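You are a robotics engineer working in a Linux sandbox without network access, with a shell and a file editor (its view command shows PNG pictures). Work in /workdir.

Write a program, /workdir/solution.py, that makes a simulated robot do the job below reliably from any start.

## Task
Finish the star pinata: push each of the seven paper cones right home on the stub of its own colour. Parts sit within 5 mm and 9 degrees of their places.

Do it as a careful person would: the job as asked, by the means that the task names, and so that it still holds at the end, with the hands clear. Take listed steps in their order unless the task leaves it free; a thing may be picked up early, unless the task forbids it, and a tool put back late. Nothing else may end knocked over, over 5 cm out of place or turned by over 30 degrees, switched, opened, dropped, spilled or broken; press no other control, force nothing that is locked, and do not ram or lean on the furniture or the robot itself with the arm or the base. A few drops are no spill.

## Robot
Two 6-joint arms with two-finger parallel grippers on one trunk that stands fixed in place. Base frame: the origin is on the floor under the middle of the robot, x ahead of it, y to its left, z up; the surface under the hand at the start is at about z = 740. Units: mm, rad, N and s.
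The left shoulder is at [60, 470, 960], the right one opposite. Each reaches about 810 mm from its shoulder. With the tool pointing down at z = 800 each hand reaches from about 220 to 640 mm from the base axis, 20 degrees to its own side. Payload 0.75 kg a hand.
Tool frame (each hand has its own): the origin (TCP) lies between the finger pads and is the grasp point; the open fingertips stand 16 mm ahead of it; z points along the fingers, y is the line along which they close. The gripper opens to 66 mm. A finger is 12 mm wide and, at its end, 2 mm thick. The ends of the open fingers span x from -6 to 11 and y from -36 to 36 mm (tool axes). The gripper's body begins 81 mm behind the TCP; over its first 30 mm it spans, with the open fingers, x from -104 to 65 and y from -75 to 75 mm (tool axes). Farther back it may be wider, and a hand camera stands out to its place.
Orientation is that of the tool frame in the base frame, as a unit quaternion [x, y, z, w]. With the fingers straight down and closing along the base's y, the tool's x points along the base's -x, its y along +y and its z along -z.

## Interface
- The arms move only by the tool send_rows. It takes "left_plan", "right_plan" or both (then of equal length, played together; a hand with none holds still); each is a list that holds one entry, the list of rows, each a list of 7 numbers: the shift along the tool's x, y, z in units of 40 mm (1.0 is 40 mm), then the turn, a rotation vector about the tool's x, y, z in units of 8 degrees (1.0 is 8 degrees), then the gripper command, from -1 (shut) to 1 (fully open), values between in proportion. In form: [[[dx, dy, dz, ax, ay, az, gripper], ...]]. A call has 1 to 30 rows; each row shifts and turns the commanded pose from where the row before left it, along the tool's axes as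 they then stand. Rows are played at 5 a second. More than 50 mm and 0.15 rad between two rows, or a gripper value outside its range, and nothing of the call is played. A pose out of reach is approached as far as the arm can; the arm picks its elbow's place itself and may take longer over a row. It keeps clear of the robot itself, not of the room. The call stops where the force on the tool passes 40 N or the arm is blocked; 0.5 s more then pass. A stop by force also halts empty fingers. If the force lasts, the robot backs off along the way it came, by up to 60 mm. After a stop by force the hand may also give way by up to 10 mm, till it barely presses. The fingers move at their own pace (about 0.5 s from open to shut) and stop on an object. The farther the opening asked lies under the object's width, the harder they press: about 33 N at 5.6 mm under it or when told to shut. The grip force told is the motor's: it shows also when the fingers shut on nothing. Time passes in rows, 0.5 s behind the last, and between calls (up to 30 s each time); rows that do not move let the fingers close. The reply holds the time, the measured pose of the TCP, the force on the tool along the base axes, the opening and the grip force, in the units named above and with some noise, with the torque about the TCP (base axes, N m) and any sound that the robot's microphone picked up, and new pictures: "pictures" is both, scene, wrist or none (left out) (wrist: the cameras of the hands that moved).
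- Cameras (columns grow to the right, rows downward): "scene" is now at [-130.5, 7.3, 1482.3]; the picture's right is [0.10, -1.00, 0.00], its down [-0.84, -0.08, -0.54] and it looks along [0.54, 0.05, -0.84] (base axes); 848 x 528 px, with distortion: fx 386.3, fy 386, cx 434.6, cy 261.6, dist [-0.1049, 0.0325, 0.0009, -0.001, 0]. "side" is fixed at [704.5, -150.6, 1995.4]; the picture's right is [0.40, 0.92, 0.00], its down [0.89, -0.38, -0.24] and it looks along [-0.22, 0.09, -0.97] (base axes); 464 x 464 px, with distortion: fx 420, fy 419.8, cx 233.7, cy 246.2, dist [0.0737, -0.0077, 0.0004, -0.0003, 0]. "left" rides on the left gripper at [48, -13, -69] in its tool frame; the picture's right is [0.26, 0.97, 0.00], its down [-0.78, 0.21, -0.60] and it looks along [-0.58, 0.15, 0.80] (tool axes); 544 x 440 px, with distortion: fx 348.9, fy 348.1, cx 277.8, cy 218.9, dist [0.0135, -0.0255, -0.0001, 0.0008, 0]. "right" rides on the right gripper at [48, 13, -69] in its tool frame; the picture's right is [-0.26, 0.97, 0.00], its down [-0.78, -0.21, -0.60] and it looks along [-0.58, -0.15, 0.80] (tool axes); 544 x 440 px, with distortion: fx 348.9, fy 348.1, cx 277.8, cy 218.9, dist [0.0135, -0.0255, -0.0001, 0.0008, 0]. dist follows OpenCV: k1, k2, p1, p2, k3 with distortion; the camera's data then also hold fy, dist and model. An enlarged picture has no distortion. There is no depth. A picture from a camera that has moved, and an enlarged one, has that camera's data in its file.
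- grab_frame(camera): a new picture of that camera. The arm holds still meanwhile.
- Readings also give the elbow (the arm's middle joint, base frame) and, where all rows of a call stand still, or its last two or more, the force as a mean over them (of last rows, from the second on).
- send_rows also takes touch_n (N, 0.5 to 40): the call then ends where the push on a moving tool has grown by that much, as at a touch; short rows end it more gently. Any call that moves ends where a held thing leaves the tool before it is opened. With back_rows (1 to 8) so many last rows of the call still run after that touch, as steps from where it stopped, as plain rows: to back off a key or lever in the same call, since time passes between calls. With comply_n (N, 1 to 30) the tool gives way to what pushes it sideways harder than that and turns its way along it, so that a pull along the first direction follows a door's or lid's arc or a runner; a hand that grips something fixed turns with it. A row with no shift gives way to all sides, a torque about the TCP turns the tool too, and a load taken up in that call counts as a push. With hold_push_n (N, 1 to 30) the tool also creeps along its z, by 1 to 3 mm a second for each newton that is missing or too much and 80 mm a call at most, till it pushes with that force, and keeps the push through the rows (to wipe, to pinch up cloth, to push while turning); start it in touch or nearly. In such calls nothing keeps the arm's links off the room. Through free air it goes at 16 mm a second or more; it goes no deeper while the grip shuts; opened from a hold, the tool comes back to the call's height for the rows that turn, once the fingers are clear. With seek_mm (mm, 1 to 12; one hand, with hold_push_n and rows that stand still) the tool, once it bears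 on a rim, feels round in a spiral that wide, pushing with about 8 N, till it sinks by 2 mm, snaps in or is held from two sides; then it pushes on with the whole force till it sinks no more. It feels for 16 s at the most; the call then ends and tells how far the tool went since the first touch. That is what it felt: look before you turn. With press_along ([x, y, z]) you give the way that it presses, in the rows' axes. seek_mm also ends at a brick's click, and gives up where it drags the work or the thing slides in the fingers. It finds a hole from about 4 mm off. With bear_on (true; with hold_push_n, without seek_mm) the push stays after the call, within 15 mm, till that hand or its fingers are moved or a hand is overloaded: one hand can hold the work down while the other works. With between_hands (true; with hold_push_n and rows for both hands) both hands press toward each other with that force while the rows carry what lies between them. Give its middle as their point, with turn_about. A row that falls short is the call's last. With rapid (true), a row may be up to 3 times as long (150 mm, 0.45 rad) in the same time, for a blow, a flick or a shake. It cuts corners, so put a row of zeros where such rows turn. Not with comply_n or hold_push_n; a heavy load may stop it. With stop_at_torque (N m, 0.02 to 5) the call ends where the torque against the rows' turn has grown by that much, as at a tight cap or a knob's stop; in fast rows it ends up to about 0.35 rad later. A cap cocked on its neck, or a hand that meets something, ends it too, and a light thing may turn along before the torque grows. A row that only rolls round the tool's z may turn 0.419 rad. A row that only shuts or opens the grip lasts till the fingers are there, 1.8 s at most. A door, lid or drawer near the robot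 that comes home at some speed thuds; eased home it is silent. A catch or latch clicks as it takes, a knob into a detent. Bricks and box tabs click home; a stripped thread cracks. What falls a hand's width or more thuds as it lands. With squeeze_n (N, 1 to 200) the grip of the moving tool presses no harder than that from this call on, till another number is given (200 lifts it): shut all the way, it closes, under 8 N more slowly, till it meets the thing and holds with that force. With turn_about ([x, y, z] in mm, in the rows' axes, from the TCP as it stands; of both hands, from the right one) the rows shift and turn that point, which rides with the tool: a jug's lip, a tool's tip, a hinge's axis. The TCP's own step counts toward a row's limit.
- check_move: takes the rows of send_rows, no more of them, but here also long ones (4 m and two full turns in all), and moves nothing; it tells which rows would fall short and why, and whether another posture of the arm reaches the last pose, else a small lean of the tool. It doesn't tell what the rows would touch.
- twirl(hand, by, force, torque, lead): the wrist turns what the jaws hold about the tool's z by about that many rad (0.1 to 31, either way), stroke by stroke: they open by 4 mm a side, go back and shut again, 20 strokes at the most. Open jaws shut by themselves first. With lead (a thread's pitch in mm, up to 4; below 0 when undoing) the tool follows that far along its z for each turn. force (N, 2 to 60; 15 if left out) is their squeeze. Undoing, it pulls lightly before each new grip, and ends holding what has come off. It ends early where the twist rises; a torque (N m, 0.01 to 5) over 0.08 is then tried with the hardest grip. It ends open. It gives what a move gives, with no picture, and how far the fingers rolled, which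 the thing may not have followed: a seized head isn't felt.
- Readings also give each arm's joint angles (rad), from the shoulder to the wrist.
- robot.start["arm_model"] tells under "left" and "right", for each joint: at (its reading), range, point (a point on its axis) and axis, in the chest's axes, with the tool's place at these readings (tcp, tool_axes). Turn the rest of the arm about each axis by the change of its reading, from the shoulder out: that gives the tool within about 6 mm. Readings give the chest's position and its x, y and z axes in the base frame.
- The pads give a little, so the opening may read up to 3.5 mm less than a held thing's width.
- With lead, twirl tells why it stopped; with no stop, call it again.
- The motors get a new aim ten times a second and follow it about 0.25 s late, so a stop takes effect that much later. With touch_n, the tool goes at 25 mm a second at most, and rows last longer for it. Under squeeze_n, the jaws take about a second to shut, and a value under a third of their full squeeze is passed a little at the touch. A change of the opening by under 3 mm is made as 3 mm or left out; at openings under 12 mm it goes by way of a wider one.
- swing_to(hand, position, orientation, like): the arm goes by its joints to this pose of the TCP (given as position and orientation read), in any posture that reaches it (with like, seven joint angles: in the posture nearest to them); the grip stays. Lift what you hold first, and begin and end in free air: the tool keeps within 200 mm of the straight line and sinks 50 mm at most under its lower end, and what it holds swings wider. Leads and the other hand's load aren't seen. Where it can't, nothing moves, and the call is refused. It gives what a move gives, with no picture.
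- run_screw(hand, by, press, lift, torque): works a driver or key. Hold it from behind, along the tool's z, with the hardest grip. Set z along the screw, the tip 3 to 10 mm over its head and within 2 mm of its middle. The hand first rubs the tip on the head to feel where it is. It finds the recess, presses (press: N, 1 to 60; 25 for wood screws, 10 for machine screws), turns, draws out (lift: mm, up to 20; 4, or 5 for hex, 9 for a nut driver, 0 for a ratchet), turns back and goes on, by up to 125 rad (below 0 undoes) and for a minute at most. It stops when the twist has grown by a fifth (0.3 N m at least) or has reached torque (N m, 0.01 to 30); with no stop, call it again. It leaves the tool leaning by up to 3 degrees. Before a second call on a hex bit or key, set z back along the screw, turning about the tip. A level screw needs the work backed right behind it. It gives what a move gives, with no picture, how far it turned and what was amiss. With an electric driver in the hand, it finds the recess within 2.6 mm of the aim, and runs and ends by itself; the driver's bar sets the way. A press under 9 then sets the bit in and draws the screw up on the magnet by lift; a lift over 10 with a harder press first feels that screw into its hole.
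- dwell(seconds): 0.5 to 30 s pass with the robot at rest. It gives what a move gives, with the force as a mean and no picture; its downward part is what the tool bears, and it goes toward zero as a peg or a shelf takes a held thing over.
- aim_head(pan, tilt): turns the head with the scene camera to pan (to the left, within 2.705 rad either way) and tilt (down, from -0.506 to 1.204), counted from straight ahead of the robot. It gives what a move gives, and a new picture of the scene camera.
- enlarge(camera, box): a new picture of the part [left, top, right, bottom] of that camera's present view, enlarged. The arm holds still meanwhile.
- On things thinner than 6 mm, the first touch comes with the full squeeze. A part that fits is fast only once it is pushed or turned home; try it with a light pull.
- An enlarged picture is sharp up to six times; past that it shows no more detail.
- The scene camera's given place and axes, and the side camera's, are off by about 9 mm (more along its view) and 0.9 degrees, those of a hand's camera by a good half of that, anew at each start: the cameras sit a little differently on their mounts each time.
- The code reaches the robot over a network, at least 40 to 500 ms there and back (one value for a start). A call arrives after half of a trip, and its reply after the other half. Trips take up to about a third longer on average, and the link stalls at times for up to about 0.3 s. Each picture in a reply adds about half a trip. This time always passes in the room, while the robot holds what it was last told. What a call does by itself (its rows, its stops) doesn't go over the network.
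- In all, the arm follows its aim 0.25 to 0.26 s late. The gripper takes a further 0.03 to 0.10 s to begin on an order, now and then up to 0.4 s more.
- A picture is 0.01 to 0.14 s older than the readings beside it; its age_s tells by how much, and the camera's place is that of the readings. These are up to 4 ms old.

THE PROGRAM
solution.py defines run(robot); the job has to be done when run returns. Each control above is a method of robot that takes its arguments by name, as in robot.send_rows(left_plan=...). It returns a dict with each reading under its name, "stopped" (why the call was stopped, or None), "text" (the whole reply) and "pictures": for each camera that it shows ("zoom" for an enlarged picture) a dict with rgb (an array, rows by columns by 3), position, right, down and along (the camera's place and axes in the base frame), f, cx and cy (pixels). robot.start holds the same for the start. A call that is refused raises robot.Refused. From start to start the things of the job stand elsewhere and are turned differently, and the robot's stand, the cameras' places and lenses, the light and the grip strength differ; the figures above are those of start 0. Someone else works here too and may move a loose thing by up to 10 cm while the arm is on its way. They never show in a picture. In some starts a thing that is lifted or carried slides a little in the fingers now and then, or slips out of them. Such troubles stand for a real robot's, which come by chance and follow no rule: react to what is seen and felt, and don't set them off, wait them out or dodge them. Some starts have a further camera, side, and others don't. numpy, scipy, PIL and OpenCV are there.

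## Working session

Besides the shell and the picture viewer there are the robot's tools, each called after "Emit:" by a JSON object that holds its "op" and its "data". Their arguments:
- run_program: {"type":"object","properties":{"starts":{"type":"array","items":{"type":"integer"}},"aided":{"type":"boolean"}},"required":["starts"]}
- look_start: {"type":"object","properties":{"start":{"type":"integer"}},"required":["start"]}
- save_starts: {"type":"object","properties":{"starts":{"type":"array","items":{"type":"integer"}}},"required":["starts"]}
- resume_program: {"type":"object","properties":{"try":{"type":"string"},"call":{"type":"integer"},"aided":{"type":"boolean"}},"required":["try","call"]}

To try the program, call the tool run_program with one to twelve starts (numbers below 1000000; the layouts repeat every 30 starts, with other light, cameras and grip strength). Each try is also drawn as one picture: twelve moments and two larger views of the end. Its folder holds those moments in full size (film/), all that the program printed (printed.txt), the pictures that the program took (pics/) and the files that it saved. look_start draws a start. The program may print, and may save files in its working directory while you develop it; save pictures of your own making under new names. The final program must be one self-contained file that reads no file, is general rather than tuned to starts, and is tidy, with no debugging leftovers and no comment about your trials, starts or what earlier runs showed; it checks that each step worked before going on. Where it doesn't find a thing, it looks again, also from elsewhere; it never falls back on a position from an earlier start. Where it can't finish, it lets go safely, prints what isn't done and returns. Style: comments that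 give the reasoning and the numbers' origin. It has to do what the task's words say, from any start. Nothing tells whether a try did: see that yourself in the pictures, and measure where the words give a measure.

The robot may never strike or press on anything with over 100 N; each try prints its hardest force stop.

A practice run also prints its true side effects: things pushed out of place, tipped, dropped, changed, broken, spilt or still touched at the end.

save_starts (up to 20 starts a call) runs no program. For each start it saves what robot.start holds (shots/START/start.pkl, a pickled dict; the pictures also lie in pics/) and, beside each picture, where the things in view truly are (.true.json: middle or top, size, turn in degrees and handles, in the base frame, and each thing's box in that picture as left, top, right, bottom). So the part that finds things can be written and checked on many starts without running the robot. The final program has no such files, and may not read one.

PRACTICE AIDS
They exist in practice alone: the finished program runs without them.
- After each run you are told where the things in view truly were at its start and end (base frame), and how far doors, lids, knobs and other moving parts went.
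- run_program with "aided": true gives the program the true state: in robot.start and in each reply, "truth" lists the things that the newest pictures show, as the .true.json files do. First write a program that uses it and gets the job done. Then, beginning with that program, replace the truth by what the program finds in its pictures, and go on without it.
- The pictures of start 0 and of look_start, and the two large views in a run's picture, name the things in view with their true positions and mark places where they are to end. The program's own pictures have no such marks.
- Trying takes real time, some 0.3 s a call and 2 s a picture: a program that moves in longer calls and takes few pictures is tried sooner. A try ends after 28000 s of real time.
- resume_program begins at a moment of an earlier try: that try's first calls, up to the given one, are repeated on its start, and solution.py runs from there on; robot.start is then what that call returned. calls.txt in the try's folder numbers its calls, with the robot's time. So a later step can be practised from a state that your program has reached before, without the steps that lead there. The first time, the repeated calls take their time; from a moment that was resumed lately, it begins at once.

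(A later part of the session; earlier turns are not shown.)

```bash
cd /workdir && ls -la . src dev runs && cat src/p1_base.py
```

```text
.:
total 48
drwxr-xr-x  8 agent agent 4096 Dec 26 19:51 .
drwxr-xr-x 22 root  root  4096 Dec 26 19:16 ..
drwxr-xr-x  2 agent agent 4096 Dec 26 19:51 dev
-rw-r--r--  1 agent agent 1069 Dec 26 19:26 ov.py
drwxr-xr-x  2 agent agent 4096 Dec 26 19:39 pics
drwxr-xr-x  8 agent agent 4096 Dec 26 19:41 runs
drwxr-xr-x 32 agent agent 4096 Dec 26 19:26 shots
-rw-r--r--  1 agent agent 6655 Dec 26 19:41 solution.py
drwxr-xr-x  2 agent agent 4096 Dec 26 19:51 src
drwxr-xr-x  3 agent agent 4096 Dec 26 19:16 start0

dev:
total 76
drwxr-xr-x 2 agent agent 4096 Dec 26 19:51 .
drwxr-xr-x 8 agent agent 4096 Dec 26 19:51 ..
-rw-r--r-- 1 agent agent  990 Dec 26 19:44 an3.py
-rw-r--r-- 1 agent agent 1173 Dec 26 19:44 an4.py
-rw-r--r-- 1 agent agent  967 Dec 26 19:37 cal1.py
-rw-r--r-- 1 agent agent 1342 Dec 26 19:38 cal2.py
-rw-r--r-- 1 agent agent 1908 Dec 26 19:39 cal3.py
-rw-r--r-- 1 agent agent 1531 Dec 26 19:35 col.py
-rw-r--r-- 1 agent agent 1669 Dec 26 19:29 e1.py
-rw-r--r-- 1 agent agent 1722 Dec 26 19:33 e2.py
-rw-r--r-- 1 agent agent 2207 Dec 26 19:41 e3.py
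-rw-r--r-- 1 agent agent 2097 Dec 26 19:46 fing.py
-rw-r--r-- 1 agent agent 4448 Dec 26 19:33 lib0.py
-rw-r--r-- 1 agent agent  546 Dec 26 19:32 mont.py
-rw-r--r-- 1 agent agent 6888 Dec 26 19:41 per0.py
-rw-r--r-- 1 agent agent  788 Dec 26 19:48 plat.py
-rw-r--r-- 1 agent agent 1155 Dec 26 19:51 t_see.py

runs:
total 32
drwxr-xr-x 8 agent agent 4096 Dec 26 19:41 .
drwxr-xr-x 8 agent agent 4096 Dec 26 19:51 ..
drwxr-xr-x 3 agent agent 4096 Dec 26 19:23 002_start1
drwxr-xr-x 4 agent agent 4096 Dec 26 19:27 004_start3
drwxr-xr-x 4 agent agent 4096 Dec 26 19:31 005_start3
drwxr-xr-x 4 agent agent 4096 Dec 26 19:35 006_start2
drwxr-xr-x 4 agent agent 4096 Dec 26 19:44 007_start3
drwxr-xr-x 4 agent agent 4096 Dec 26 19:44 007_start7

src:
total 36
drwxr-xr-x 2 agent agent  4096 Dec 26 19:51 .
drwxr-xr-x 8 agent agent  4096 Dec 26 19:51 ..
-rw-r--r-- 1 agent agent  5804 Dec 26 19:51 p1_base.py
-rw-r--r-- 1 agent agent 17099 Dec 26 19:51 p2_see.py
"""Finish the star pinata: push seven paper cones home on the stubs of their colours.

The ball stands loose on its foot. For each of the six side cones one hand takes the ball by its
top stub, turns it until the wanted stub points to the other arm, and holds it against the push;
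the other hand takes the cone by its collar and pushes it on. The top cone comes last.

The joint readings are off by a centimetre and some degrees, so every grasp and every push is
aimed by the hand's own camera, with outline models of the ball and the cones.

Units are mm, N and rad. A pose is a 4 x 4 matrix; most helpers also take stacks of poses.
"""
import cv2
import numpy as np
from scipy.ndimage import map_coordinates
from scipy.optimize import least_squares
from scipy.spatial.transform import Rotation

DEG = np.pi / 180
UP = np.array([0.0, 0.0, 1.0])

# ------------------------------------------------------------------------------------------------
# The things. Their sizes were measured on enlarged pictures. Places along a stub count from the
# ball's middle, places along a cone from its mouth.
# ------------------------------------------------------------------------------------------------
TABLE = 740.0
BALL_Z = TABLE + 118.5
BALL_RADIUS = 63.0
RING = ["orange", "blue", "purple", "pink", "yellow", "green"]   # anticlockwise, seen from above
TOP = "red"
ORDER = ["yellow", "green", "orange", "pink", "purple", "blue", TOP]   # as on the leaflet
STUB_RISE = 22 * DEG
STUB_TIP = 100.6
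SEAT = 68.6                  # the rosette's face, where the mouth of a cone that is home rests
CONE_LENGTH = 121.0

# Hue, its spread (degrees) and the least saturation of each paper. Orange has the hue of the
# table, whose saturation is 0.4 to 0.7.
PAPERS = {"red": (2, 9, 0.58), "orange": (22, 9, 0.74), "yellow": (46, 12, 0.6),
          "green": (118, 35, 0.33), "blue": (224, 20, 0.35), "purple": (285, 27, 0.33),
          "pink": (340, 13, 0.4), "gold": (39, 11, 0.45)}

# Outlines of the round parts. "sides": (place, radius, place, radius, samples, roughness) of a
# wall. "rims": (place, radius, slope of the face before, of the face after, roughness).
# "marks": (place, radius, way out of the band) of the gold band's borders.
STUB_OUTLINE = {
    "sides": [(72.0, 16.4, 95.5, 16.4, 12, 0.1), (95.5, 16.4, STUB_TIP, 13.5, 2, 0.2)],
    "rims": [(STUB_TIP, 13.5, 30, 90, 0.2), (95.5, 16.4, 0, 30, 0.2)]}
ROSETTE_OUTLINE = {"rims": [(SEAT, 26.6, 0, 90, 1.0), (62.2, 26.6, -90, 0, 1.2)]}
CONE_OUTLINE = {
    "sides": [(32.0, 20.0, 98.0, 4.47, 24, 0.1), (2.0, 23.1, 18.0, 23.0, 7, 0.4)],
    "rims": [(0.0, 22.6, -90, 0, 0.3)],
    "marks": [(20.0, 22.4, -1), (28.0, 21.55, 1)]}
STUB_PROFILE = [(SEAT, 16.4), (95.5, 16.4), (STUB_TIP, 13.5)]
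ROSETTE_PROFILE = [(62.2, 27.5), (SEAT, 27.5)]
CONE_PROFILE = [(0.0, 23.0), (20.0, 23.0), (28.0, 21.5), (104.0, 3.0)]
TASSEL_PROFILE = [(104.0, 3.0), (119.0, 10.0)]


class Trouble(Exception):
    """A step did not work out; the hands are made safe and the job is looked at anew."""


# ------------------------------------------------------------------------------------------------
# Poses
# ------------------------------------------------------------------------------------------------
def unit(v):
    v = np.asarray(v, float)
    return v / np.linalg.norm(v, axis=-1, keepdims=True)


def wrap(angle):
    return (angle + np.pi) % (2 * np.pi) - np.pi


def pose(rotation=np.eye(3), place=(0.0, 0.0, 0.0)):
    rotation, place = np.asarray(rotation, float), np.asarray(place, float)
    out = np.zeros(np.broadcast_shapes(rotation.shape[:-2], place.shape[:-1]) + (4, 4))
    out[..., :3, :3], out[..., :3, 3], out[..., 3, 3] = rotation, place, 1
    return out


def about(axis, angle):
    """The rotation(s) about the x, y or z axis (0, 1, 2)."""
    angle = np.asarray(angle, float)
    out = np.zeros(angle.shape + (3, 3))
    i, j = (axis + 1) % 3, (axis + 2) % 3
    out[..., axis, axis] = 1
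    out[..., i, i] = out[..., j, j] = np.cos(angle)
    out[..., j, i], out[..., i, j] = np.sin(angle), -np.sin(angle)
    return out


def turn(vector):
    return Rotation.from_rotvec(vector).as_matrix()


def turn_vector(rotation):
    return Rotation.from_matrix(rotation).as_rotvec()


def inv(t):
    return np.linalg.inv(t)


def along(distance):
    """A shift along a frame's own z."""
    return pose(place=np.multiply.outer(distance, UP))


def shifted(t, shift):
    return pose(t[..., :3, :3], t[..., :3, 3] + shift)


def carry(t, points):
    return points @ np.swapaxes(t[..., :3, :3], -1, -2) + t[..., None, :3, 3]


def twist(start, end):
    """Shift and turn, along the outer axes, that lead from one pose to another."""
    spin = turn_vector(end[..., :3, :3] @ np.swapaxes(start[..., :3, :3], -1, -2))
    return np.concatenate([end[..., :3, 3] - start[..., :3, 3], spin], -1)


def twisted(t, step):
    return pose(turn(step[..., 3:]) @ t[..., :3, :3], t[..., :3, 3] + step[..., :3])


def distance(a, b):
    return float(np.linalg.norm(a[:3, 3] - b[:3, 3]))


def angle_between(a, b):
    return float(np.arccos(np.clip(a @ b, -1, 1)))


def with_y_toward(t, y):
    """The same axis of a round thing, with its frame spun so that y points the given way."""
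    z = t[:3, 2]
    x = unit(np.cross(y, z))
    return pose(np.stack([x, np.cross(z, x), z], 1), t[:3, 3])


def ball_pose(x, y, yaw):
    x, y = np.broadcast_arrays(x, y)
    return pose(about(2, yaw), np.stack([x, y, np.full(x.shape, BALL_Z)], -1))


def yaw_of(t):
    return float(np.arctan2(t[1, 0], t[0, 0]))


def stub_frame(colour):
    """A stub in the ball's frame: z runs out along it, and a side stub's x points downward."""
    if colour == TOP:
        return pose()
    return pose(about(2, RING.index(colour) * 60 * DEG) @ about(1, 90 * DEG - STUB_RISE))
```

```bash
cd /workdir && cat src/p2_see.py
```

```text
# ------------------------------------------------------------------------------------------------
# Seeing
# ------------------------------------------------------------------------------------------------
def likeness(rgb, colour):
    """How much each pixel looks like a paper, from 0 to 1."""
    hsv = cv2.cvtColor(np.ascontiguousarray(rgb, np.float32) / 255, cv2.COLOR_RGB2HSV)
    hue, spread, saturation = PAPERS[colour]
    off = np.abs((hsv[..., 0] - hue + 180) % 360 - 180)
    return (np.clip((spread - off) / 4 + 0.5, 0, 1)
            * np.clip((hsv[..., 1] - saturation) / 0.1 + 0.5, 0, 1)
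            * np.clip((hsv[..., 2] - 0.08) / 0.06, 0, 1))


def given_camera(picture):
    axes = np.stack([picture["right"], picture["down"], picture["along"]], 1)
    return pose(Rotation.from_matrix(axes).as_matrix(), picture["position"])


def on_round(place, radius, angles):
    place, radius, angles = np.broadcast_arrays(place, radius, angles)
    return np.stack([radius * np.cos(angles), radius * np.sin(angles), place], -1)


class View:
    """A picture together with the pose that its camera is believed to have."""

    def __init__(self, picture, camera):
        self.rgb = picture["rgb"].astype(np.float32)
        self.size = np.array(self.rgb.shape[1::-1])
        self.camera = camera
        self.eye = camera[:3, 3]
        self.focal = np.array([picture["f"], picture.get("fy", picture["f"])], float)
        self.middle = np.array([picture["cx"], picture["cy"]], float)
        self.dist = np.asarray(picture.get("dist", np.zeros(5)), float)
        self._papers = {}

    def paper(self, colour):
        if colour not in self._papers:
            self._papers[colour] = likeness(self.rgb, colour)
        return self._papers[colour]

    def depth(self, points):
        return (points - self.eye) @ self.camera[:3, 2]

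    def scale(self, points):
        """Pixels per mm at these points."""
        return self.focal[0] / np.maximum(self.depth(points), 10)

    def project(self, points):
        local = (points - self.eye) @ self.camera[:3, :3]
        # The lens formula folds back far outside the picture, hence the clip.
        flat = np.clip(local[..., :2] / np.maximum(local[..., 2:], 10), -1.6, 1.6)
        x, y = flat[..., 0], flat[..., 1]
        k1, k2, p1, p2 = self.dist[:4]
        r2 = x * x + y * y
        gain = 1 + k1 * r2 + k2 * r2 * r2
        bent = np.stack([x * gain + 2 * p1 * x * y + p2 * (r2 + 2 * x * x),
                         y * gain + 2 * p2 * x * y + p1 * (r2 + 2 * y * y)], -1)
        return bent * self.focal + self.middle

    def on_level(self, pixels, height):
        """Where the rays through these pixels meet a level plane."""
        flat = (np.asarray(pixels, float).reshape(-1, 1, 2) - self.middle) / self.focal
        flat = cv2.undistortPoints(flat, np.eye(3), self.dist)[:, 0]
        rays = np.c_[flat, np.ones(len(flat))] @ self.camera[:3, :3].T
        return self.eye + rays * ((height - self.eye[2]) / np.minimum(rays[:, 2], -0.02))[:, None]

    def inside(self, pixels, border=0):
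        return ((pixels >= border) & (pixels <= self.size - 1 - border)).all(-1)

    def lookup(self, image, pixels):
        """An image's values at these pixels, 0 outside of it."""
        at = np.clip(np.round(pixels).astype(int), 0, self.size - 1)
        return image[at[..., 1], at[..., 0]] * self.inside(pixels)

    def cover(self, solids):
        """The pixels covered by some round solids, each a (pose, profile)."""
        mask = np.zeros(self.rgb.shape[:2], np.uint8)
        angles = np.arange(20) * np.pi / 10
        for frame, profile in solids:
            points = carry(frame, np.vstack([on_round(s, r, angles) for s, r in profile]))
            if self.depth(points).max() > 10:
                hull = cv2.convexHull(np.round(self.project(points)).astype(np.int32))
                cv2.fillConvexPoly(mask, hull, 1)
        return mask


def cone_solids(cone):
    return [(cone, CONE_PROFILE), (cone, TASSEL_PROFILE)]


def stub_solids(ball, colour):
    frame = ball @ stub_frame(colour)
    return [(frame, STUB_PROFILE), (frame, ROSETTE_PROFILE)]


def ball_shape(covered=()):
    """The ball's outline as (frame, colour, outline); stubs under a cone are left out."""
    shape = [(stub_frame(c), c, ROSETTE_OUTLINE) for c in ORDER]
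    return shape + [(stub_frame(c), c, STUB_OUTLINE) for c in ORDER if c not in covered]


def cone_shape(colour):
    return [(pose(), colour, CONE_OUTLINE)]


def outline_points(outline, colour, eye):
    """The outline of a round part as seen from an eye, all in the part's frame.

    Yields points, their tangents, the ways out of the paper, the paper and its roughness.
    """
    for s0, r0, s1, r1, count, rough in outline.get("sides", ()):
        # A wall's edge lies where the line of sight grazes it.
        graze = (r0 - (r0 - r1) / (s1 - s0) * (eye[2] - s0)) / max(np.hypot(*eye[:2]), 1e-6)
        if abs(graze) < 0.95:
            angles = np.arctan2(eye[1], eye[0]) + np.repeat([-1, 1], count) * np.arccos(graze)
            share = np.tile((np.arange(count) + 0.5) / count, 2)[:, None]
            low, high = on_round(s0, r0, angles), on_round(s1, r1, angles)
            yield low + share * (high - low), high - low, on_round(0, 1, angles), colour, rough
    angles = np.arange(53) * 2 * np.pi / 53
    tangents = on_round(0, 1, angles + np.pi / 2)
    for s, r, before, after, rough in outline.get("rims", ()):
        # A rim is part of the outline where just one of its two faces is turned to the eye.
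        points = on_round(s, r, angles)
        faces = [on_round(np.sin(a * DEG), np.cos(a * DEG), angles) for a in (before, after)]
        seen = (faces[0] * (eye - points)).sum(1) * (faces[1] * (eye - points)).sum(1) < 0
        yield points[seen], tangents[seen], (faces[0] + faces[1])[seen], colour, rough
    for s, r, way in outline.get("marks", ()):
        points = on_round(s, r, angles)
        seen = (on_round(0, 1, angles) * unit(eye - points)).sum(1) > 0.3
        yield points[seen], tangents[seen], np.tile(way * UP, (seen.sum(), 1)), "gold", 0.1


def find_edges(view, pixels, normals, colour, reach):
    """How far along each normal a paper ends (px), and whether such an end was found."""
    steps = np.arange(-reach - 6, reach + 7.0)
    lines = pixels[:, None] + normals[:, None] * steps[:, None]
    sideways = normals[:, None, ::-1] * [-1.5, 1.5]
    strips = sum(cv2.remap(view.rgb, (lines + k * sideways).astype(np.float32), None,
                           cv2.INTER_LINEAR, borderMode=cv2.BORDER_REPLICATE) for k in (-1, 0, 1)) / 3
    # The hue tells which edge is meant: paper for five pixels, then none for five.
    total = np.pad(np.cumsum(likeness(strips, colour), 1), ((0, 0), (1, 0)))
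    i = np.arange(6, 2 * reach + 7)
    fall = (total[:, i] - total[:, i - 5] - total[:, i + 6] + total[:, i + 1]) / 5
    best = np.argmax(fall - 0.25 * np.abs(steps[i]) / reach, 1)
    rows = np.arange(len(best))
    found = fall[rows, best] > 0.35
    # The edge itself lies where the colours of both sides mix half and half, whatever the blur.
    offset = steps[best + 6]
    for _ in range(2):
        at = np.clip(np.round(offset + reach + 6).astype(int), 4, 2 * reach + 8)
        window = strips[rows[:, None], at[:, None] + np.arange(-4, 5)]
        outer = window[:, -2:].mean(1, keepdims=True)
        contrast = window[:, :2].mean(1, keepdims=True) - outer
        power = (contrast ** 2).sum(2) + 1e-6
        mix = np.clip(((window[:, 2:7] - outer) * contrast).sum(2) / power, -0.1, 1.1)
        offset = steps[at] - 2.5 + mix.sum(1)
    found &= (power[:, 0] > 12 ** 2) & view.inside(pixels + normals * offset[:, None], 4)
    return offset, found


def match_outline(view, shape, body, reach, hidden, ball):
    """Pairs a body's outline with the picture's edges.

    Gives the points, their normals in the picture, the offsets to the edges, which of these were
    found, and how far off each may fairly be (px). Points under the mask `hidden` or behind the
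    ball are left out.
    """
    groups = {}
    for frame, colour, outline in shape:
        frame = body @ frame
        eye = carry(inv(frame), view.eye[None])[0]
        for points, tangents, outward, paper, rough in outline_points(outline, colour, eye):
            groups.setdefault(paper, []).append(np.c_[
                carry(frame, points), tangents @ frame[:3, :3].T, outward @ frame[:3, :3].T,
                np.full(len(points), rough)])
    out = [np.zeros((0, 8))]
    for paper, group in groups.items():
        group = np.vstack(group)
        pixels = view.project(group[:, :3])
        keep = view.inside(pixels, 5) & (view.depth(group[:, :3]) > 20)
        if hidden is not None:
            keep &= view.lookup(hidden, pixels) == 0
        if ball is not None:
            sight, to_ball = unit(view.eye - group[:, :3]), ball[:3, 3] - group[:, :3]
            keep &= (((sight * to_ball).sum(1) < 0)
                     | (np.linalg.norm(np.cross(sight, to_ball), axis=1) > BALL_RADIUS))
        if not keep.any():
            continue
        points, tangents, outward, rough = np.split(group[keep], [3, 6, 9], 1)
        pixels = pixels[keep]
        normals = unit((view.project(points + 0.01 * tangents) - pixels)[:, ::-1] * [-1, 1] + 1e-12)
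        flip = ((view.project(points + 0.01 * outward) - pixels) * normals).sum(1) < 0
        normals[flip] *= -1
        offset, found = find_edges(view, pixels, normals, paper, reach)
        out.append(np.c_[points, normals, offset, found, np.hypot(0.6, rough[:, 0] * view.scale(points))])
    out = np.vstack(out)
    return out[:, :3], out[:, 3:5], out[:, 5], out[:, 6] > 0, out[:, 7]


def fit_outline(view, shape, guess, doubt, search, hidden=None, ball=None, start=None):
    """Moves a body until its outline lies on the picture's edges.

    `doubt` is how far the guess may be off (x, y, z in mm, three turns in degrees), `search` how
    far to look for edges at first (mm). `ball` is what may stand in front; "self" if the body is
    the ball. Gives the pose and the share of the outline that fits.
    """
    body = guess if start is None else start
    doubt = np.asarray(doubt, float) * [1, 1, 1, DEG, DEG, DEG]
    reach = float(np.clip(search * view.scale(body[:3, 3]), 4, 60))
    reaches = [int(reach)] + [int(r) for r in reach * 0.65 ** np.arange(8) if r > 4] + [4, 3]
    share = 0.0
    for reach in reaches:
        points, normals, offset, found, noise = match_outline(
            view, shape, body, reach, hidden, body if isinstance(ball, str) else ball)
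        if found.sum() < 10:
            return body, 0.0
        count = len(found)
        points, normals, offset, noise = points[found], normals[found], offset[found], noise[found]
        moves = np.concatenate([np.broadcast_to(np.eye(3)[:, None], (3,) + points.shape),
                                np.cross(np.eye(3)[:, None], points - body[:3, 3]) / 100])
        slopes = ((view.project(points + 0.01 * moves) - view.project(points)) * normals).sum(2).T
        slopes *= [100, 100, 100, 1e4, 1e4, 1e4]
        step, slack = np.zeros(6), np.hypot(noise, (reach - 3) / 4)
        for _ in range(6):
            # Cauchy weights; neighbouring samples err alike, so each counts as a quarter.
            miss = offset - slopes @ step
            weights = 0.25 / (slack ** 2 + miss ** 2 / 2)
            step = np.linalg.solve((slopes.T * weights) @ slopes + np.diag(doubt ** -2),
                                   (slopes.T * weights) @ offset + twist(body, guess) / doubt ** 2)
        body = twisted(body, step)
        share = (np.abs(offset - slopes @ step) < 2.5 * noise).sum() / max(count, 30)
    return body, float(share)


def search_ball(view):
    """The place and turn on the table at which the seven colours fit the picture best."""
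    x, y = np.mgrid[200:850:8.0, -650:650:8.0].reshape(2, -1)
    yaws = np.arange(0, 360, 7.5) * DEG
    score = 0
    for colour in ORDER:
        image = cv2.GaussianBlur(view.paper(colour), (0, 0), 6 * view.focal[0] / np.linalg.norm(
            view.eye - view.on_level([view.middle], BALL_Z)[0]).clip(200, 900))
        stubs = about(2, yaws) @ stub_frame(colour)[:3, 2] * 84
        points = np.c_[x, y, np.full(len(x), BALL_Z)][:, None] + stubs
        score = score + view.lookup(image, view.project(points))
    place, yaw = np.unravel_index(np.argmax(score), score.shape)
    return ball_pose(x[place], y[place], yaws[yaw]), float(score.max())


def resting_cones():
    """The ways in which a cone can rest at the table's origin: upright, or lying to any side."""
    lying = about(2, np.arange(0, 360, 15) * DEG) @ about(1, 90 * DEG + LYING_DIP)
    return np.concatenate([pose(place=[0, 0, TABLE])[None], pose(lying, [0, 0, TABLE + 22.5])])


LYING_DIP = 8 * DEG           # a lying cone rests on its collar and its tip


def search_cone(view, colour, ball):
    """The resting cone that best explains a patch of its colour, and their overlap (0 to 1)."""
    mask = (view.paper(colour) > 0.5).astype(np.uint8)
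    if ball is not None:
        grow = int(8 * view.scale(ball[:3, 3])) * 2 + 1
        mask &= 1 - cv2.dilate(view.cover(stub_solids(ball, colour)), np.ones((grow, grow)))
    # The closing bridges the gold band.
    bridge = int(5 * view.scale(view.on_level([view.middle], TABLE)[0])) * 2 + 3
    mask = cv2.morphologyEx(mask, cv2.MORPH_CLOSE, np.ones((bridge, bridge)))
    _, labels, stats, middles = cv2.connectedComponentsWithStats(mask)
    best = (None, 0.0)
    for label in 1 + np.argsort(-stats[1:, cv2.CC_STAT_AREA])[:4]:
        patch = labels == label
        for cone in resting_cones():
            # The middle of a cone's silhouette lies about 36 mm up its axis.
            middle = (cone @ along(36))[:3, 3]
            cone = shifted(cone, view.on_level([middles[label]], middle[2])[0] - middle)
            if not (150 < cone[0, 3] < 950 and abs(cone[1, 3]) < 800):
                break
            model = view.cover(cone_solids(cone)) > 0
            overlap = (patch & model).sum() / (patch | model).sum()
            if overlap > best[1]:
                best = (cone, overlap)
    return best


def search_leaflet(view):
    """The leaflet as a box (pose, half sizes), or None; it is 420 wide, 265 high and leans back."""
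    hsv = cv2.cvtColor(view.rgb / 255, cv2.COLOR_RGB2HSV)
    white = ((hsv[..., 1] < 0.25) & (hsv[..., 2] > 0.42)).astype(np.uint8)
    white = cv2.morphologyEx(white, cv2.MORPH_CLOSE, np.ones((5, 5)))
    contours, _ = cv2.findContours(white, cv2.RETR_EXTERNAL, cv2.CHAIN_APPROX_SIMPLE)
    for contour in sorted(contours, key=cv2.contourArea, reverse=True)[:4]:
        corners = view.on_level(cv2.approxPolyDP(cv2.convexHull(contour), 3, True), TABLE)
        edges = [(a, b) for a, b in zip(corners, np.roll(corners, 1, 0))
                 if 250 < abs(a[1] - b[1]) < 520 and abs(a[0] - b[0]) < 200]
        if not edges:
            continue
        a, b = min(edges, key=lambda edge: edge[0][0] + edge[1][0])
        middle = (a + b) / 2
        if 400 < middle[0] < 1100 and abs(middle[1]) < 750:
            back = np.arctan((a[0] - b[0]) / (b[1] - a[1]))
            front = pose(about(2, back) @ about(1, 20 * DEG), middle)
            half = np.array([90, max(210, 420 - np.linalg.norm(a - b) / 2), 145])
            return front @ pose(place=[half[0], 0, half[2]]), half
    return None


# The outline of an open finger in the tool's frame (the other one is its mirror image).
FINGER = np.array([[16.4, 46.8, -20.0], [8.8, 32.2, 16.0], [-1.6, 32.5, 14.5], [-8.5, 33.0, -20.0]])


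def search_camera_shift(pictures, mount):
    """How far a hand camera sits from its given place, told by where its dark fingers show."""
    points, tangents = [], []
    for side in (-1, 1):
        corners = FINGER * [1, side, 1]
        for a, b, count in zip(corners, corners[1:], (10, 4, 10)):
            points += [a + (b - a) * (k + 1) / (count + 1) for k in range(count)]
            tangents += [side * (a - b)] * count
    points, tangents = np.array(points), np.array(tangents)
    view = View(pictures[0], mount)
    brightness = np.mean([np.log(p["rgb"].max(2) + 10.0) for p in pictures], 0)
    shift = np.zeros(3)
    # The mount is off by about 3 mm across the view and 6 mm along it: search 4 times as far.
    for span, count, blur in ((13.0, 19, 3.0), (1.5, 11, 1.0)):
        grid = np.linspace(-span, span, count)
        shifts = shift + np.stack(np.meshgrid(grid, grid, 2 * grid), -1).reshape(-1, 3) @ mount[:3, :3].T
        pixels = view.project(points - shifts[:, None])
        normals = unit(view.project(points + 0.001 * tangents - shifts[:, None]) - pixels)
        normals = normals[..., ::-1] * [1, -1] * (blur + 0.7)
        image = cv2.GaussianBlur(brightness, (0, 0), blur)
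        outer, inner = (map_coordinates(image, (pixels + k * normals).T[::-1], order=1, mode="nearest")
                        for k in (1, -1))
        shift = shifts[np.argmax(np.tanh((outer - inner) / 0.6).mean(0))]
    return shift
```

```bash
cd /workdir && cat dev/lib0.py && cat dev/t_see.py && cat dev/mont.py && sed -n 1,60p dev/per0.py
```

```text
import numpy as np, cv2, pickle
from scipy.spatial.transform import Rotation as Rot
np.set_printoptions(precision=2,suppress=True,linewidth=200)
def rv(v): return Rot.from_rotvec(v).as_matrix()
def lg(R): return Rot.from_matrix(R).as_rotvec()
def mk(R,p):
    T=np.eye(4);T[:3,:3]=R;T[:3,3]=p;return T
def unit(v): v=np.array(v,float); return v/np.linalg.norm(v)
def proj(p,X):
    d=np.array(X,float)-p['position']
    c=np.array([d@p['right'],d@p['down'],d@p['along']])
    u,_=cv2.projectPoints(c[None],np.zeros(3),np.zeros(3),np.array([[p['f'],0,p['cx']],[0,p.get('fy',p['f']),p['cy']],[0,0,1]]),np.array(p.get('dist',np.zeros(5)),float))
    return u[0,0]
J=[0,1,3,4,5,6]
class Kin:
    def __init__(s,m):
        s.at=np.array(m['at'])[J]; s.ax=np.array([unit(m['axis'][j]) for j in J]); s.pt=np.array(m['point'])[J]+[0,0,960]
        s.rng=np.array(m['range'])[J]
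        s.T0=mk(Rot.from_matrix(np.array(m['tool_axes']).T).as_matrix(),np.array(m['tcp'])+[0,0,960])
    def fk(s,q,full=False):
        T=np.eye(4);A=[];P=[]
        for i in range(6):
            A.append(T[:3,:3]@s.ax[i]);P.append(T[:3,:3]@s.pt[i]+T[:3,3])
            R=rv(s.ax[i]*(q[i]-s.at[i])); T=T@mk(R,s.pt[i]-R@s.pt[i])
        T=T@s.T0
        return (T,np.array(A),np.array(P)) if full else T
    def ik(s,G,q):
        q=np.array(q,float)
        for it in range(100):
            T,A,P=s.fk(q,True)
            e=np.r_[G[:3,3]-T[:3,3],200*lg(G[:3,:3]@T[:3,:3].T)]
            if np.abs(e).max()<0.05: return q
            Jm=np.vstack([np.cross(A,T[:3,3]-P).T,200*A.T])
            d=np.linalg.solve(Jm.T@Jm+100*np.eye(6),Jm.T@e)
            q=np.clip(q+d*min(1,0.3/np.abs(d).max()),s.rng[:,0],s.rng[:,1])
        return None
def tool(p,z,x):
    z=unit(z);x=np.array(x,float);x=unit(x-z*(x@z));return mk(np.c_[x,np.cross(z,x),z],p)
class Bot:
    def __init__(s,robot,model=None):
        s.r=robot; s.last=robot.start; s.kin={h:Kin((model or robot.start['arm_model'])[h]) for h in('left','right')}
        s.cmd={h:s.pose(h) for h in s.kin}; s.g={h:1.0 for h in s.kin}
    def pose(s,h): return mk(Rot.from_quat(s.last[h+'_orientation']).as_matrix(),s.last[h+'_position'])
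    def q(s,h): return np.array(s.last[h+'_joint angles'])[J]
    def rows(s,h,Ts,g=None):
        out=[];T=s.cmd[h]
        if g is not None: s.g[h]=g
        for G in Ts:
            D=np.linalg.inv(T)@G
            out.append([float(v) for v in np.r_[D[:3,3]/40,np.degrees(lg(D[:3,:3]))/8,s.g[h]]]);T=G
        s.cmd[h]=T
        return out
    def line(s,h,G,step=30,ang=0.12):
        T=s.cmd[h];w=lg(T[:3,:3].T@G[:3,:3]);d=G[:3,3]-T[:3,3]
        n=int(max(1,np.ceil(np.linalg.norm(d)/step),np.ceil(np.linalg.norm(w)/ang)))
        return [mk(T[:3,:3]@rv(w*k/n),T[:3,3]+d*k/n) for k in range(1,n+1)]
    def send(s,h,Ts,g=None,**kw):
        for k in range(0,len(Ts),30):
            k2=dict(kw)
            if k+30<len(Ts): k2.pop('pictures',None)
            s.last=s.r.send_rows(**{h+'_plan':[s.rows(h,Ts[k:k+30],g)]},**k2)
            if s.last['stopped']: print('STOP',s.last['stopped']);break
        return s.last
    def move(s,h,G,step=30,ang=0.12,g=None,**kw):
        r=s.send(h,s.line(h,G,step,ang),g,**kw); s.show(h); return r
    def grip(s,h,g,n=3,**kw):
        r=s.send(h,[s.cmd[h]]*n,g,**kw); s.show(h); return r
    def show(s,h):
        P=s.pose(h);C=s.cmd[h];r=s.last
        extra=[l for l in r['text'].split('\n') if not l.startswith(('left','right','time','chest','head'))]
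        print(f"t{r['time']} {h} p",P[:3,3],'err',P[:3,3]-C[:3,3],np.degrees(lg(P[:3,:3]@C[:3,:3].T)),'F',r[h+'_wrist_force'],'gap',r[h+'_finger_gap'],r[h+'_grasp_force'],'q',s.q(h),extra)
    def truth(s,name=None):
        T=s.last.get('truth') or []
        return [t for t in T if name is None or t['name']==name]
    def zoom(s,cam,p,X,w):
        u=proj(p,X);H,W=p['rgb'].shape[:2];h=w*H/W
        u=np.clip(u,[w,h],[W-w,H-h])
        return s.r.enlarge(camera=cam,box=[int(u[0]-w),int(u[1]-h),int(u[0]+w),int(u[1]+h)])
    def settle(s,h,G,n=2,**kw):
        for k in range(n):
            P=s.pose(h);C=s.cmd[h]
            N=mk(G[:3,:3]@P[:3,:3].T@C[:3,:3],C[:3,3]+G[:3,3]-P[:3,3])
            s.move(h,N,step=8,ang=0.03,**(kw if k==n-1 else {}))
def grasp(c,az,th=np.radians(47),hh=15,d=4):
    dd=np.array([np.cos(az),np.sin(az),0]);z=dd*np.sin(th)+[0,0,-np.cos(th)]
    return tool(np.array([c[0],c[1],740+hh])-d*z,z,[0,0,-1])
def sh(T,v): return mk(T[:3,:3],T[:3,3]+v)
import sys,pickle,json,time
exec(open('/workdir/src/p1_base.py').read()+open('/workdir/src/p2_see.py').read())
np.set_printoptions(precision=1,suppress=True,linewidth=200)
names='pink yellow green orange blue purple red'.split()
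for s in range(0,30,2):
    st=pickle.load(open(f'/workdir/shots/{s}/start.pkl','rb'));T=json.load(open(f'/workdir/shots/{s}/pics/000_side.true.json'))['things']
    for cam in('scene','side'):
        p=st['pictures'][cam];v=View(p,given_camera(p));t0=time.time()
        B,sc=search_ball(v);t1=time.time();tb=T[0]
        B2,sh=fit_outline(v,ball_shape(),B,[20,20,20,2,2,10],15,ball='self')
        o=f"{s} {cam} ball {sc:.1f} {sh:.2f} {B2[:2,3]-tb['centre'][:2]} {np.degrees(wrap(yaw_of(B2)-np.radians(tb['yaw']+180))):.0f} |"
        C=[t for t in T if t['name']=='paper cone']
        for n,t in zip(names,C):
            c,ov=search_cone(v,n,B2)
            if c is not None:o+=f" {n[:2]} {ov:.2f}{'L' if c[2,2]<.5 else ''} {np.linalg.norm(c[:2,3]-t['centre'][:2]):.0f}"
        L=search_leaflet(v) if cam=='scene' else None
        print(o,(L[0][:2,3],L[1][1].round()) if L else '',f'{t1-t0:.1f} {time.time()-t1:.1f}')
import sys,cv2,numpy as np
out,cols,w=sys.argv[1],int(sys.argv[2]),int(sys.argv[3])
ims=[]
for f in sys.argv[4:]:
    im=cv2.imread(f)
    im=cv2.resize(im,(w,int(im.shape[0]*w/im.shape[1])),interpolation=cv2.INTER_AREA)
    cv2.putText(im,f.split('/')[-1][:-4],(3,14),0,0.45,(255,255,255),1);ims.append(im)
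rows=[]
for i in range(0,len(ims),cols):
    g=ims[i:i+cols];h=max(x.shape[0] for x in g)
    r=np.zeros((h,w*cols,3),np.uint8)
    for k,x in enumerate(g): r[:x.shape[0],k*w:(k+1)*w]=x
    rows.append(r)
cv2.imwrite(out,np.vstack(rows))
from lib0 import *
import json
from scipy.optimize import least_squares
HUE={'red':(2,9,0.60),'orange':(22,9,0.76),'yellow':(46,12,0.62),'green':(118,35,0.35),'blue':(222,22,0.35),'purple':(285,27,0.33),'pink':(340,13,0.42),'gold':(39,12,0.45)}
RING=['orange','blue','purple','pink','yellow','green']
def load(f):
    p=json.load(open(f.replace('.png','.json')));p={k:(np.array(v,float) if isinstance(v,list) else v) for k,v in p.items()}
    p['rgb']=cv2.imread(f)[:,:,::-1].copy();return p
def member(rgb,c):
    hsv=cv2.cvtColor(np.ascontiguousarray(rgb,np.float32)/255,cv2.COLOR_RGB2HSV)
    h,w,s=HUE[c]
    dh=np.abs((hsv[...,0]-h+180)%360-180)
    return np.clip((w-dh)/4+.5,0,1)*np.clip((hsv[...,1]-s)/.1+.5,0,1)*np.clip((hsv[...,2]-.09)/.06,0,1)
class View:
    def __init__(s,p):
        s.rgb=p['rgb'].astype(np.float32);s.T=mk(Rot.from_matrix(np.c_[p['right'],p['down'],p['along']]).as_matrix(),p['position'])
        s.f=np.array([p['f'],p.get('fy',p['f'])]);s.c=np.array([p['cx'],p['cy']]);s.k=p.get('dist',np.zeros(5))
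    def px(s,X,T=None):
        T=s.T if T is None else T
        c=(X-T[:3,3])@T[:3,:3];x=c[...,0]/c[...,2];y=c[...,1]/c[...,2];r=x*x+y*y;k=s.k
        g=1+k[0]*r+k[1]*r*r
        return np.stack([x*g+2*k[2]*x*y+k[3]*(r+2*x*x),y*g+k[2]*(r+2*y*y)+2*k[3]*x*y],-1)*s.f+s.c
def frame(a):
    a=unit(a);x=unit(np.cross(a,[0.3,1,0.01]));return np.c_[x,np.cross(a,x),a]
def edges(v,u,n,col,R,flip=False):
    t=np.arange(-R-6,R+7.);tn=np.c_[-n[:,1],n[:,0]]
    P=0
    for o in(-1.5,0,1.5):
        g=(u[:,None]+n[:,None]*t[None,:,None]+o*tn[:,None]).astype(np.float32)
        P=P+cv2.remap(v.rgb,g[...,0],g[...,1],cv2.INTER_LINEAR,borderMode=cv2.BORDER_REPLICATE)/3
    m=member(P,col)
    cs=np.c_[np.zeros(len(m)),np.cumsum(m,1)];i=np.arange(6,2*R+7)
    sc=(cs[:,i]-cs[:,i-5]-cs[:,i+6]+cs[:,i+1])/5
    k=np.argmax(sc-0.25*np.abs(t[i])/R,1);ok=sc[np.arange(len(k)),k]>0.4
    k=k+6;a=np.arange(len(k))[:,None]
    pos=t[k].copy()
    for it in range(2):
        k=np.clip(np.round(pos+R+6).astype(int),4,2*R+8)
        W=P[a,k[:,None]+np.arange(-4,5)]
        ci=W[:,:2].mean(1);co=W[:,-2:].mean(1);d=ci-co
        al=np.clip(((W[:,2:7]-co[:,None])*d[:,None]).sum(2)/((d*d).sum(1)[:,None]+1e-6),-.1,1.1)
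        pos=t[k]-2.5+al.sum(1)
    e=u+n*pos[:,None];H,Wd=v.rgb.shape[:2]
    ok&=(e[:,0]>4)&(e[:,1]>4)&(e[:,0]<Wd-5)&(e[:,1]<H-5)&(np.linalg.norm(d,axis=1)>14)
    return e,ok,co
def side(p0,p1,eye,n,lo=.1,hi=.9):
    ta=(p0[1]-p1[1])/(p1[0]-p0[0]);c=(p0[1]-ta*(eye[2]-p0[0]))/np.hypot(*eye[:2])
    if abs(c)>.95:return np.zeros(0),np.zeros(0)
    f=np.arctan2(eye[1],eye[0])+np.repeat([-1,1],n)*np.arccos(c)
    return np.tile(np.linspace(lo,hi,n),2),f
def pt(sr,f): return np.c_[sr[1]*np.cos(f),sr[1]*np.sin(f),sr[0]+0*f]
def samples(feats,eye):
    """feats: (kind,colour,names...) -> list of (fn(shape)->X, tangent, outward, colour, tag)"""
    out=[]
    for kind,col,tag,fn,arg in feats:
        if kind=='side':
            p0,p1=fn(S0);t,f=side(p0,p1,eye,*arg)
            if not len(t):continue
            g=lambda S,t=t,f=f,fn=fn:pt(np.outer(fn(S)[0],1-t)+np.outer(fn(S)[1],t),f)
            out.append((g,pt(p1,f)-pt(p0,f),pt((0,1),f),col,tag))
```

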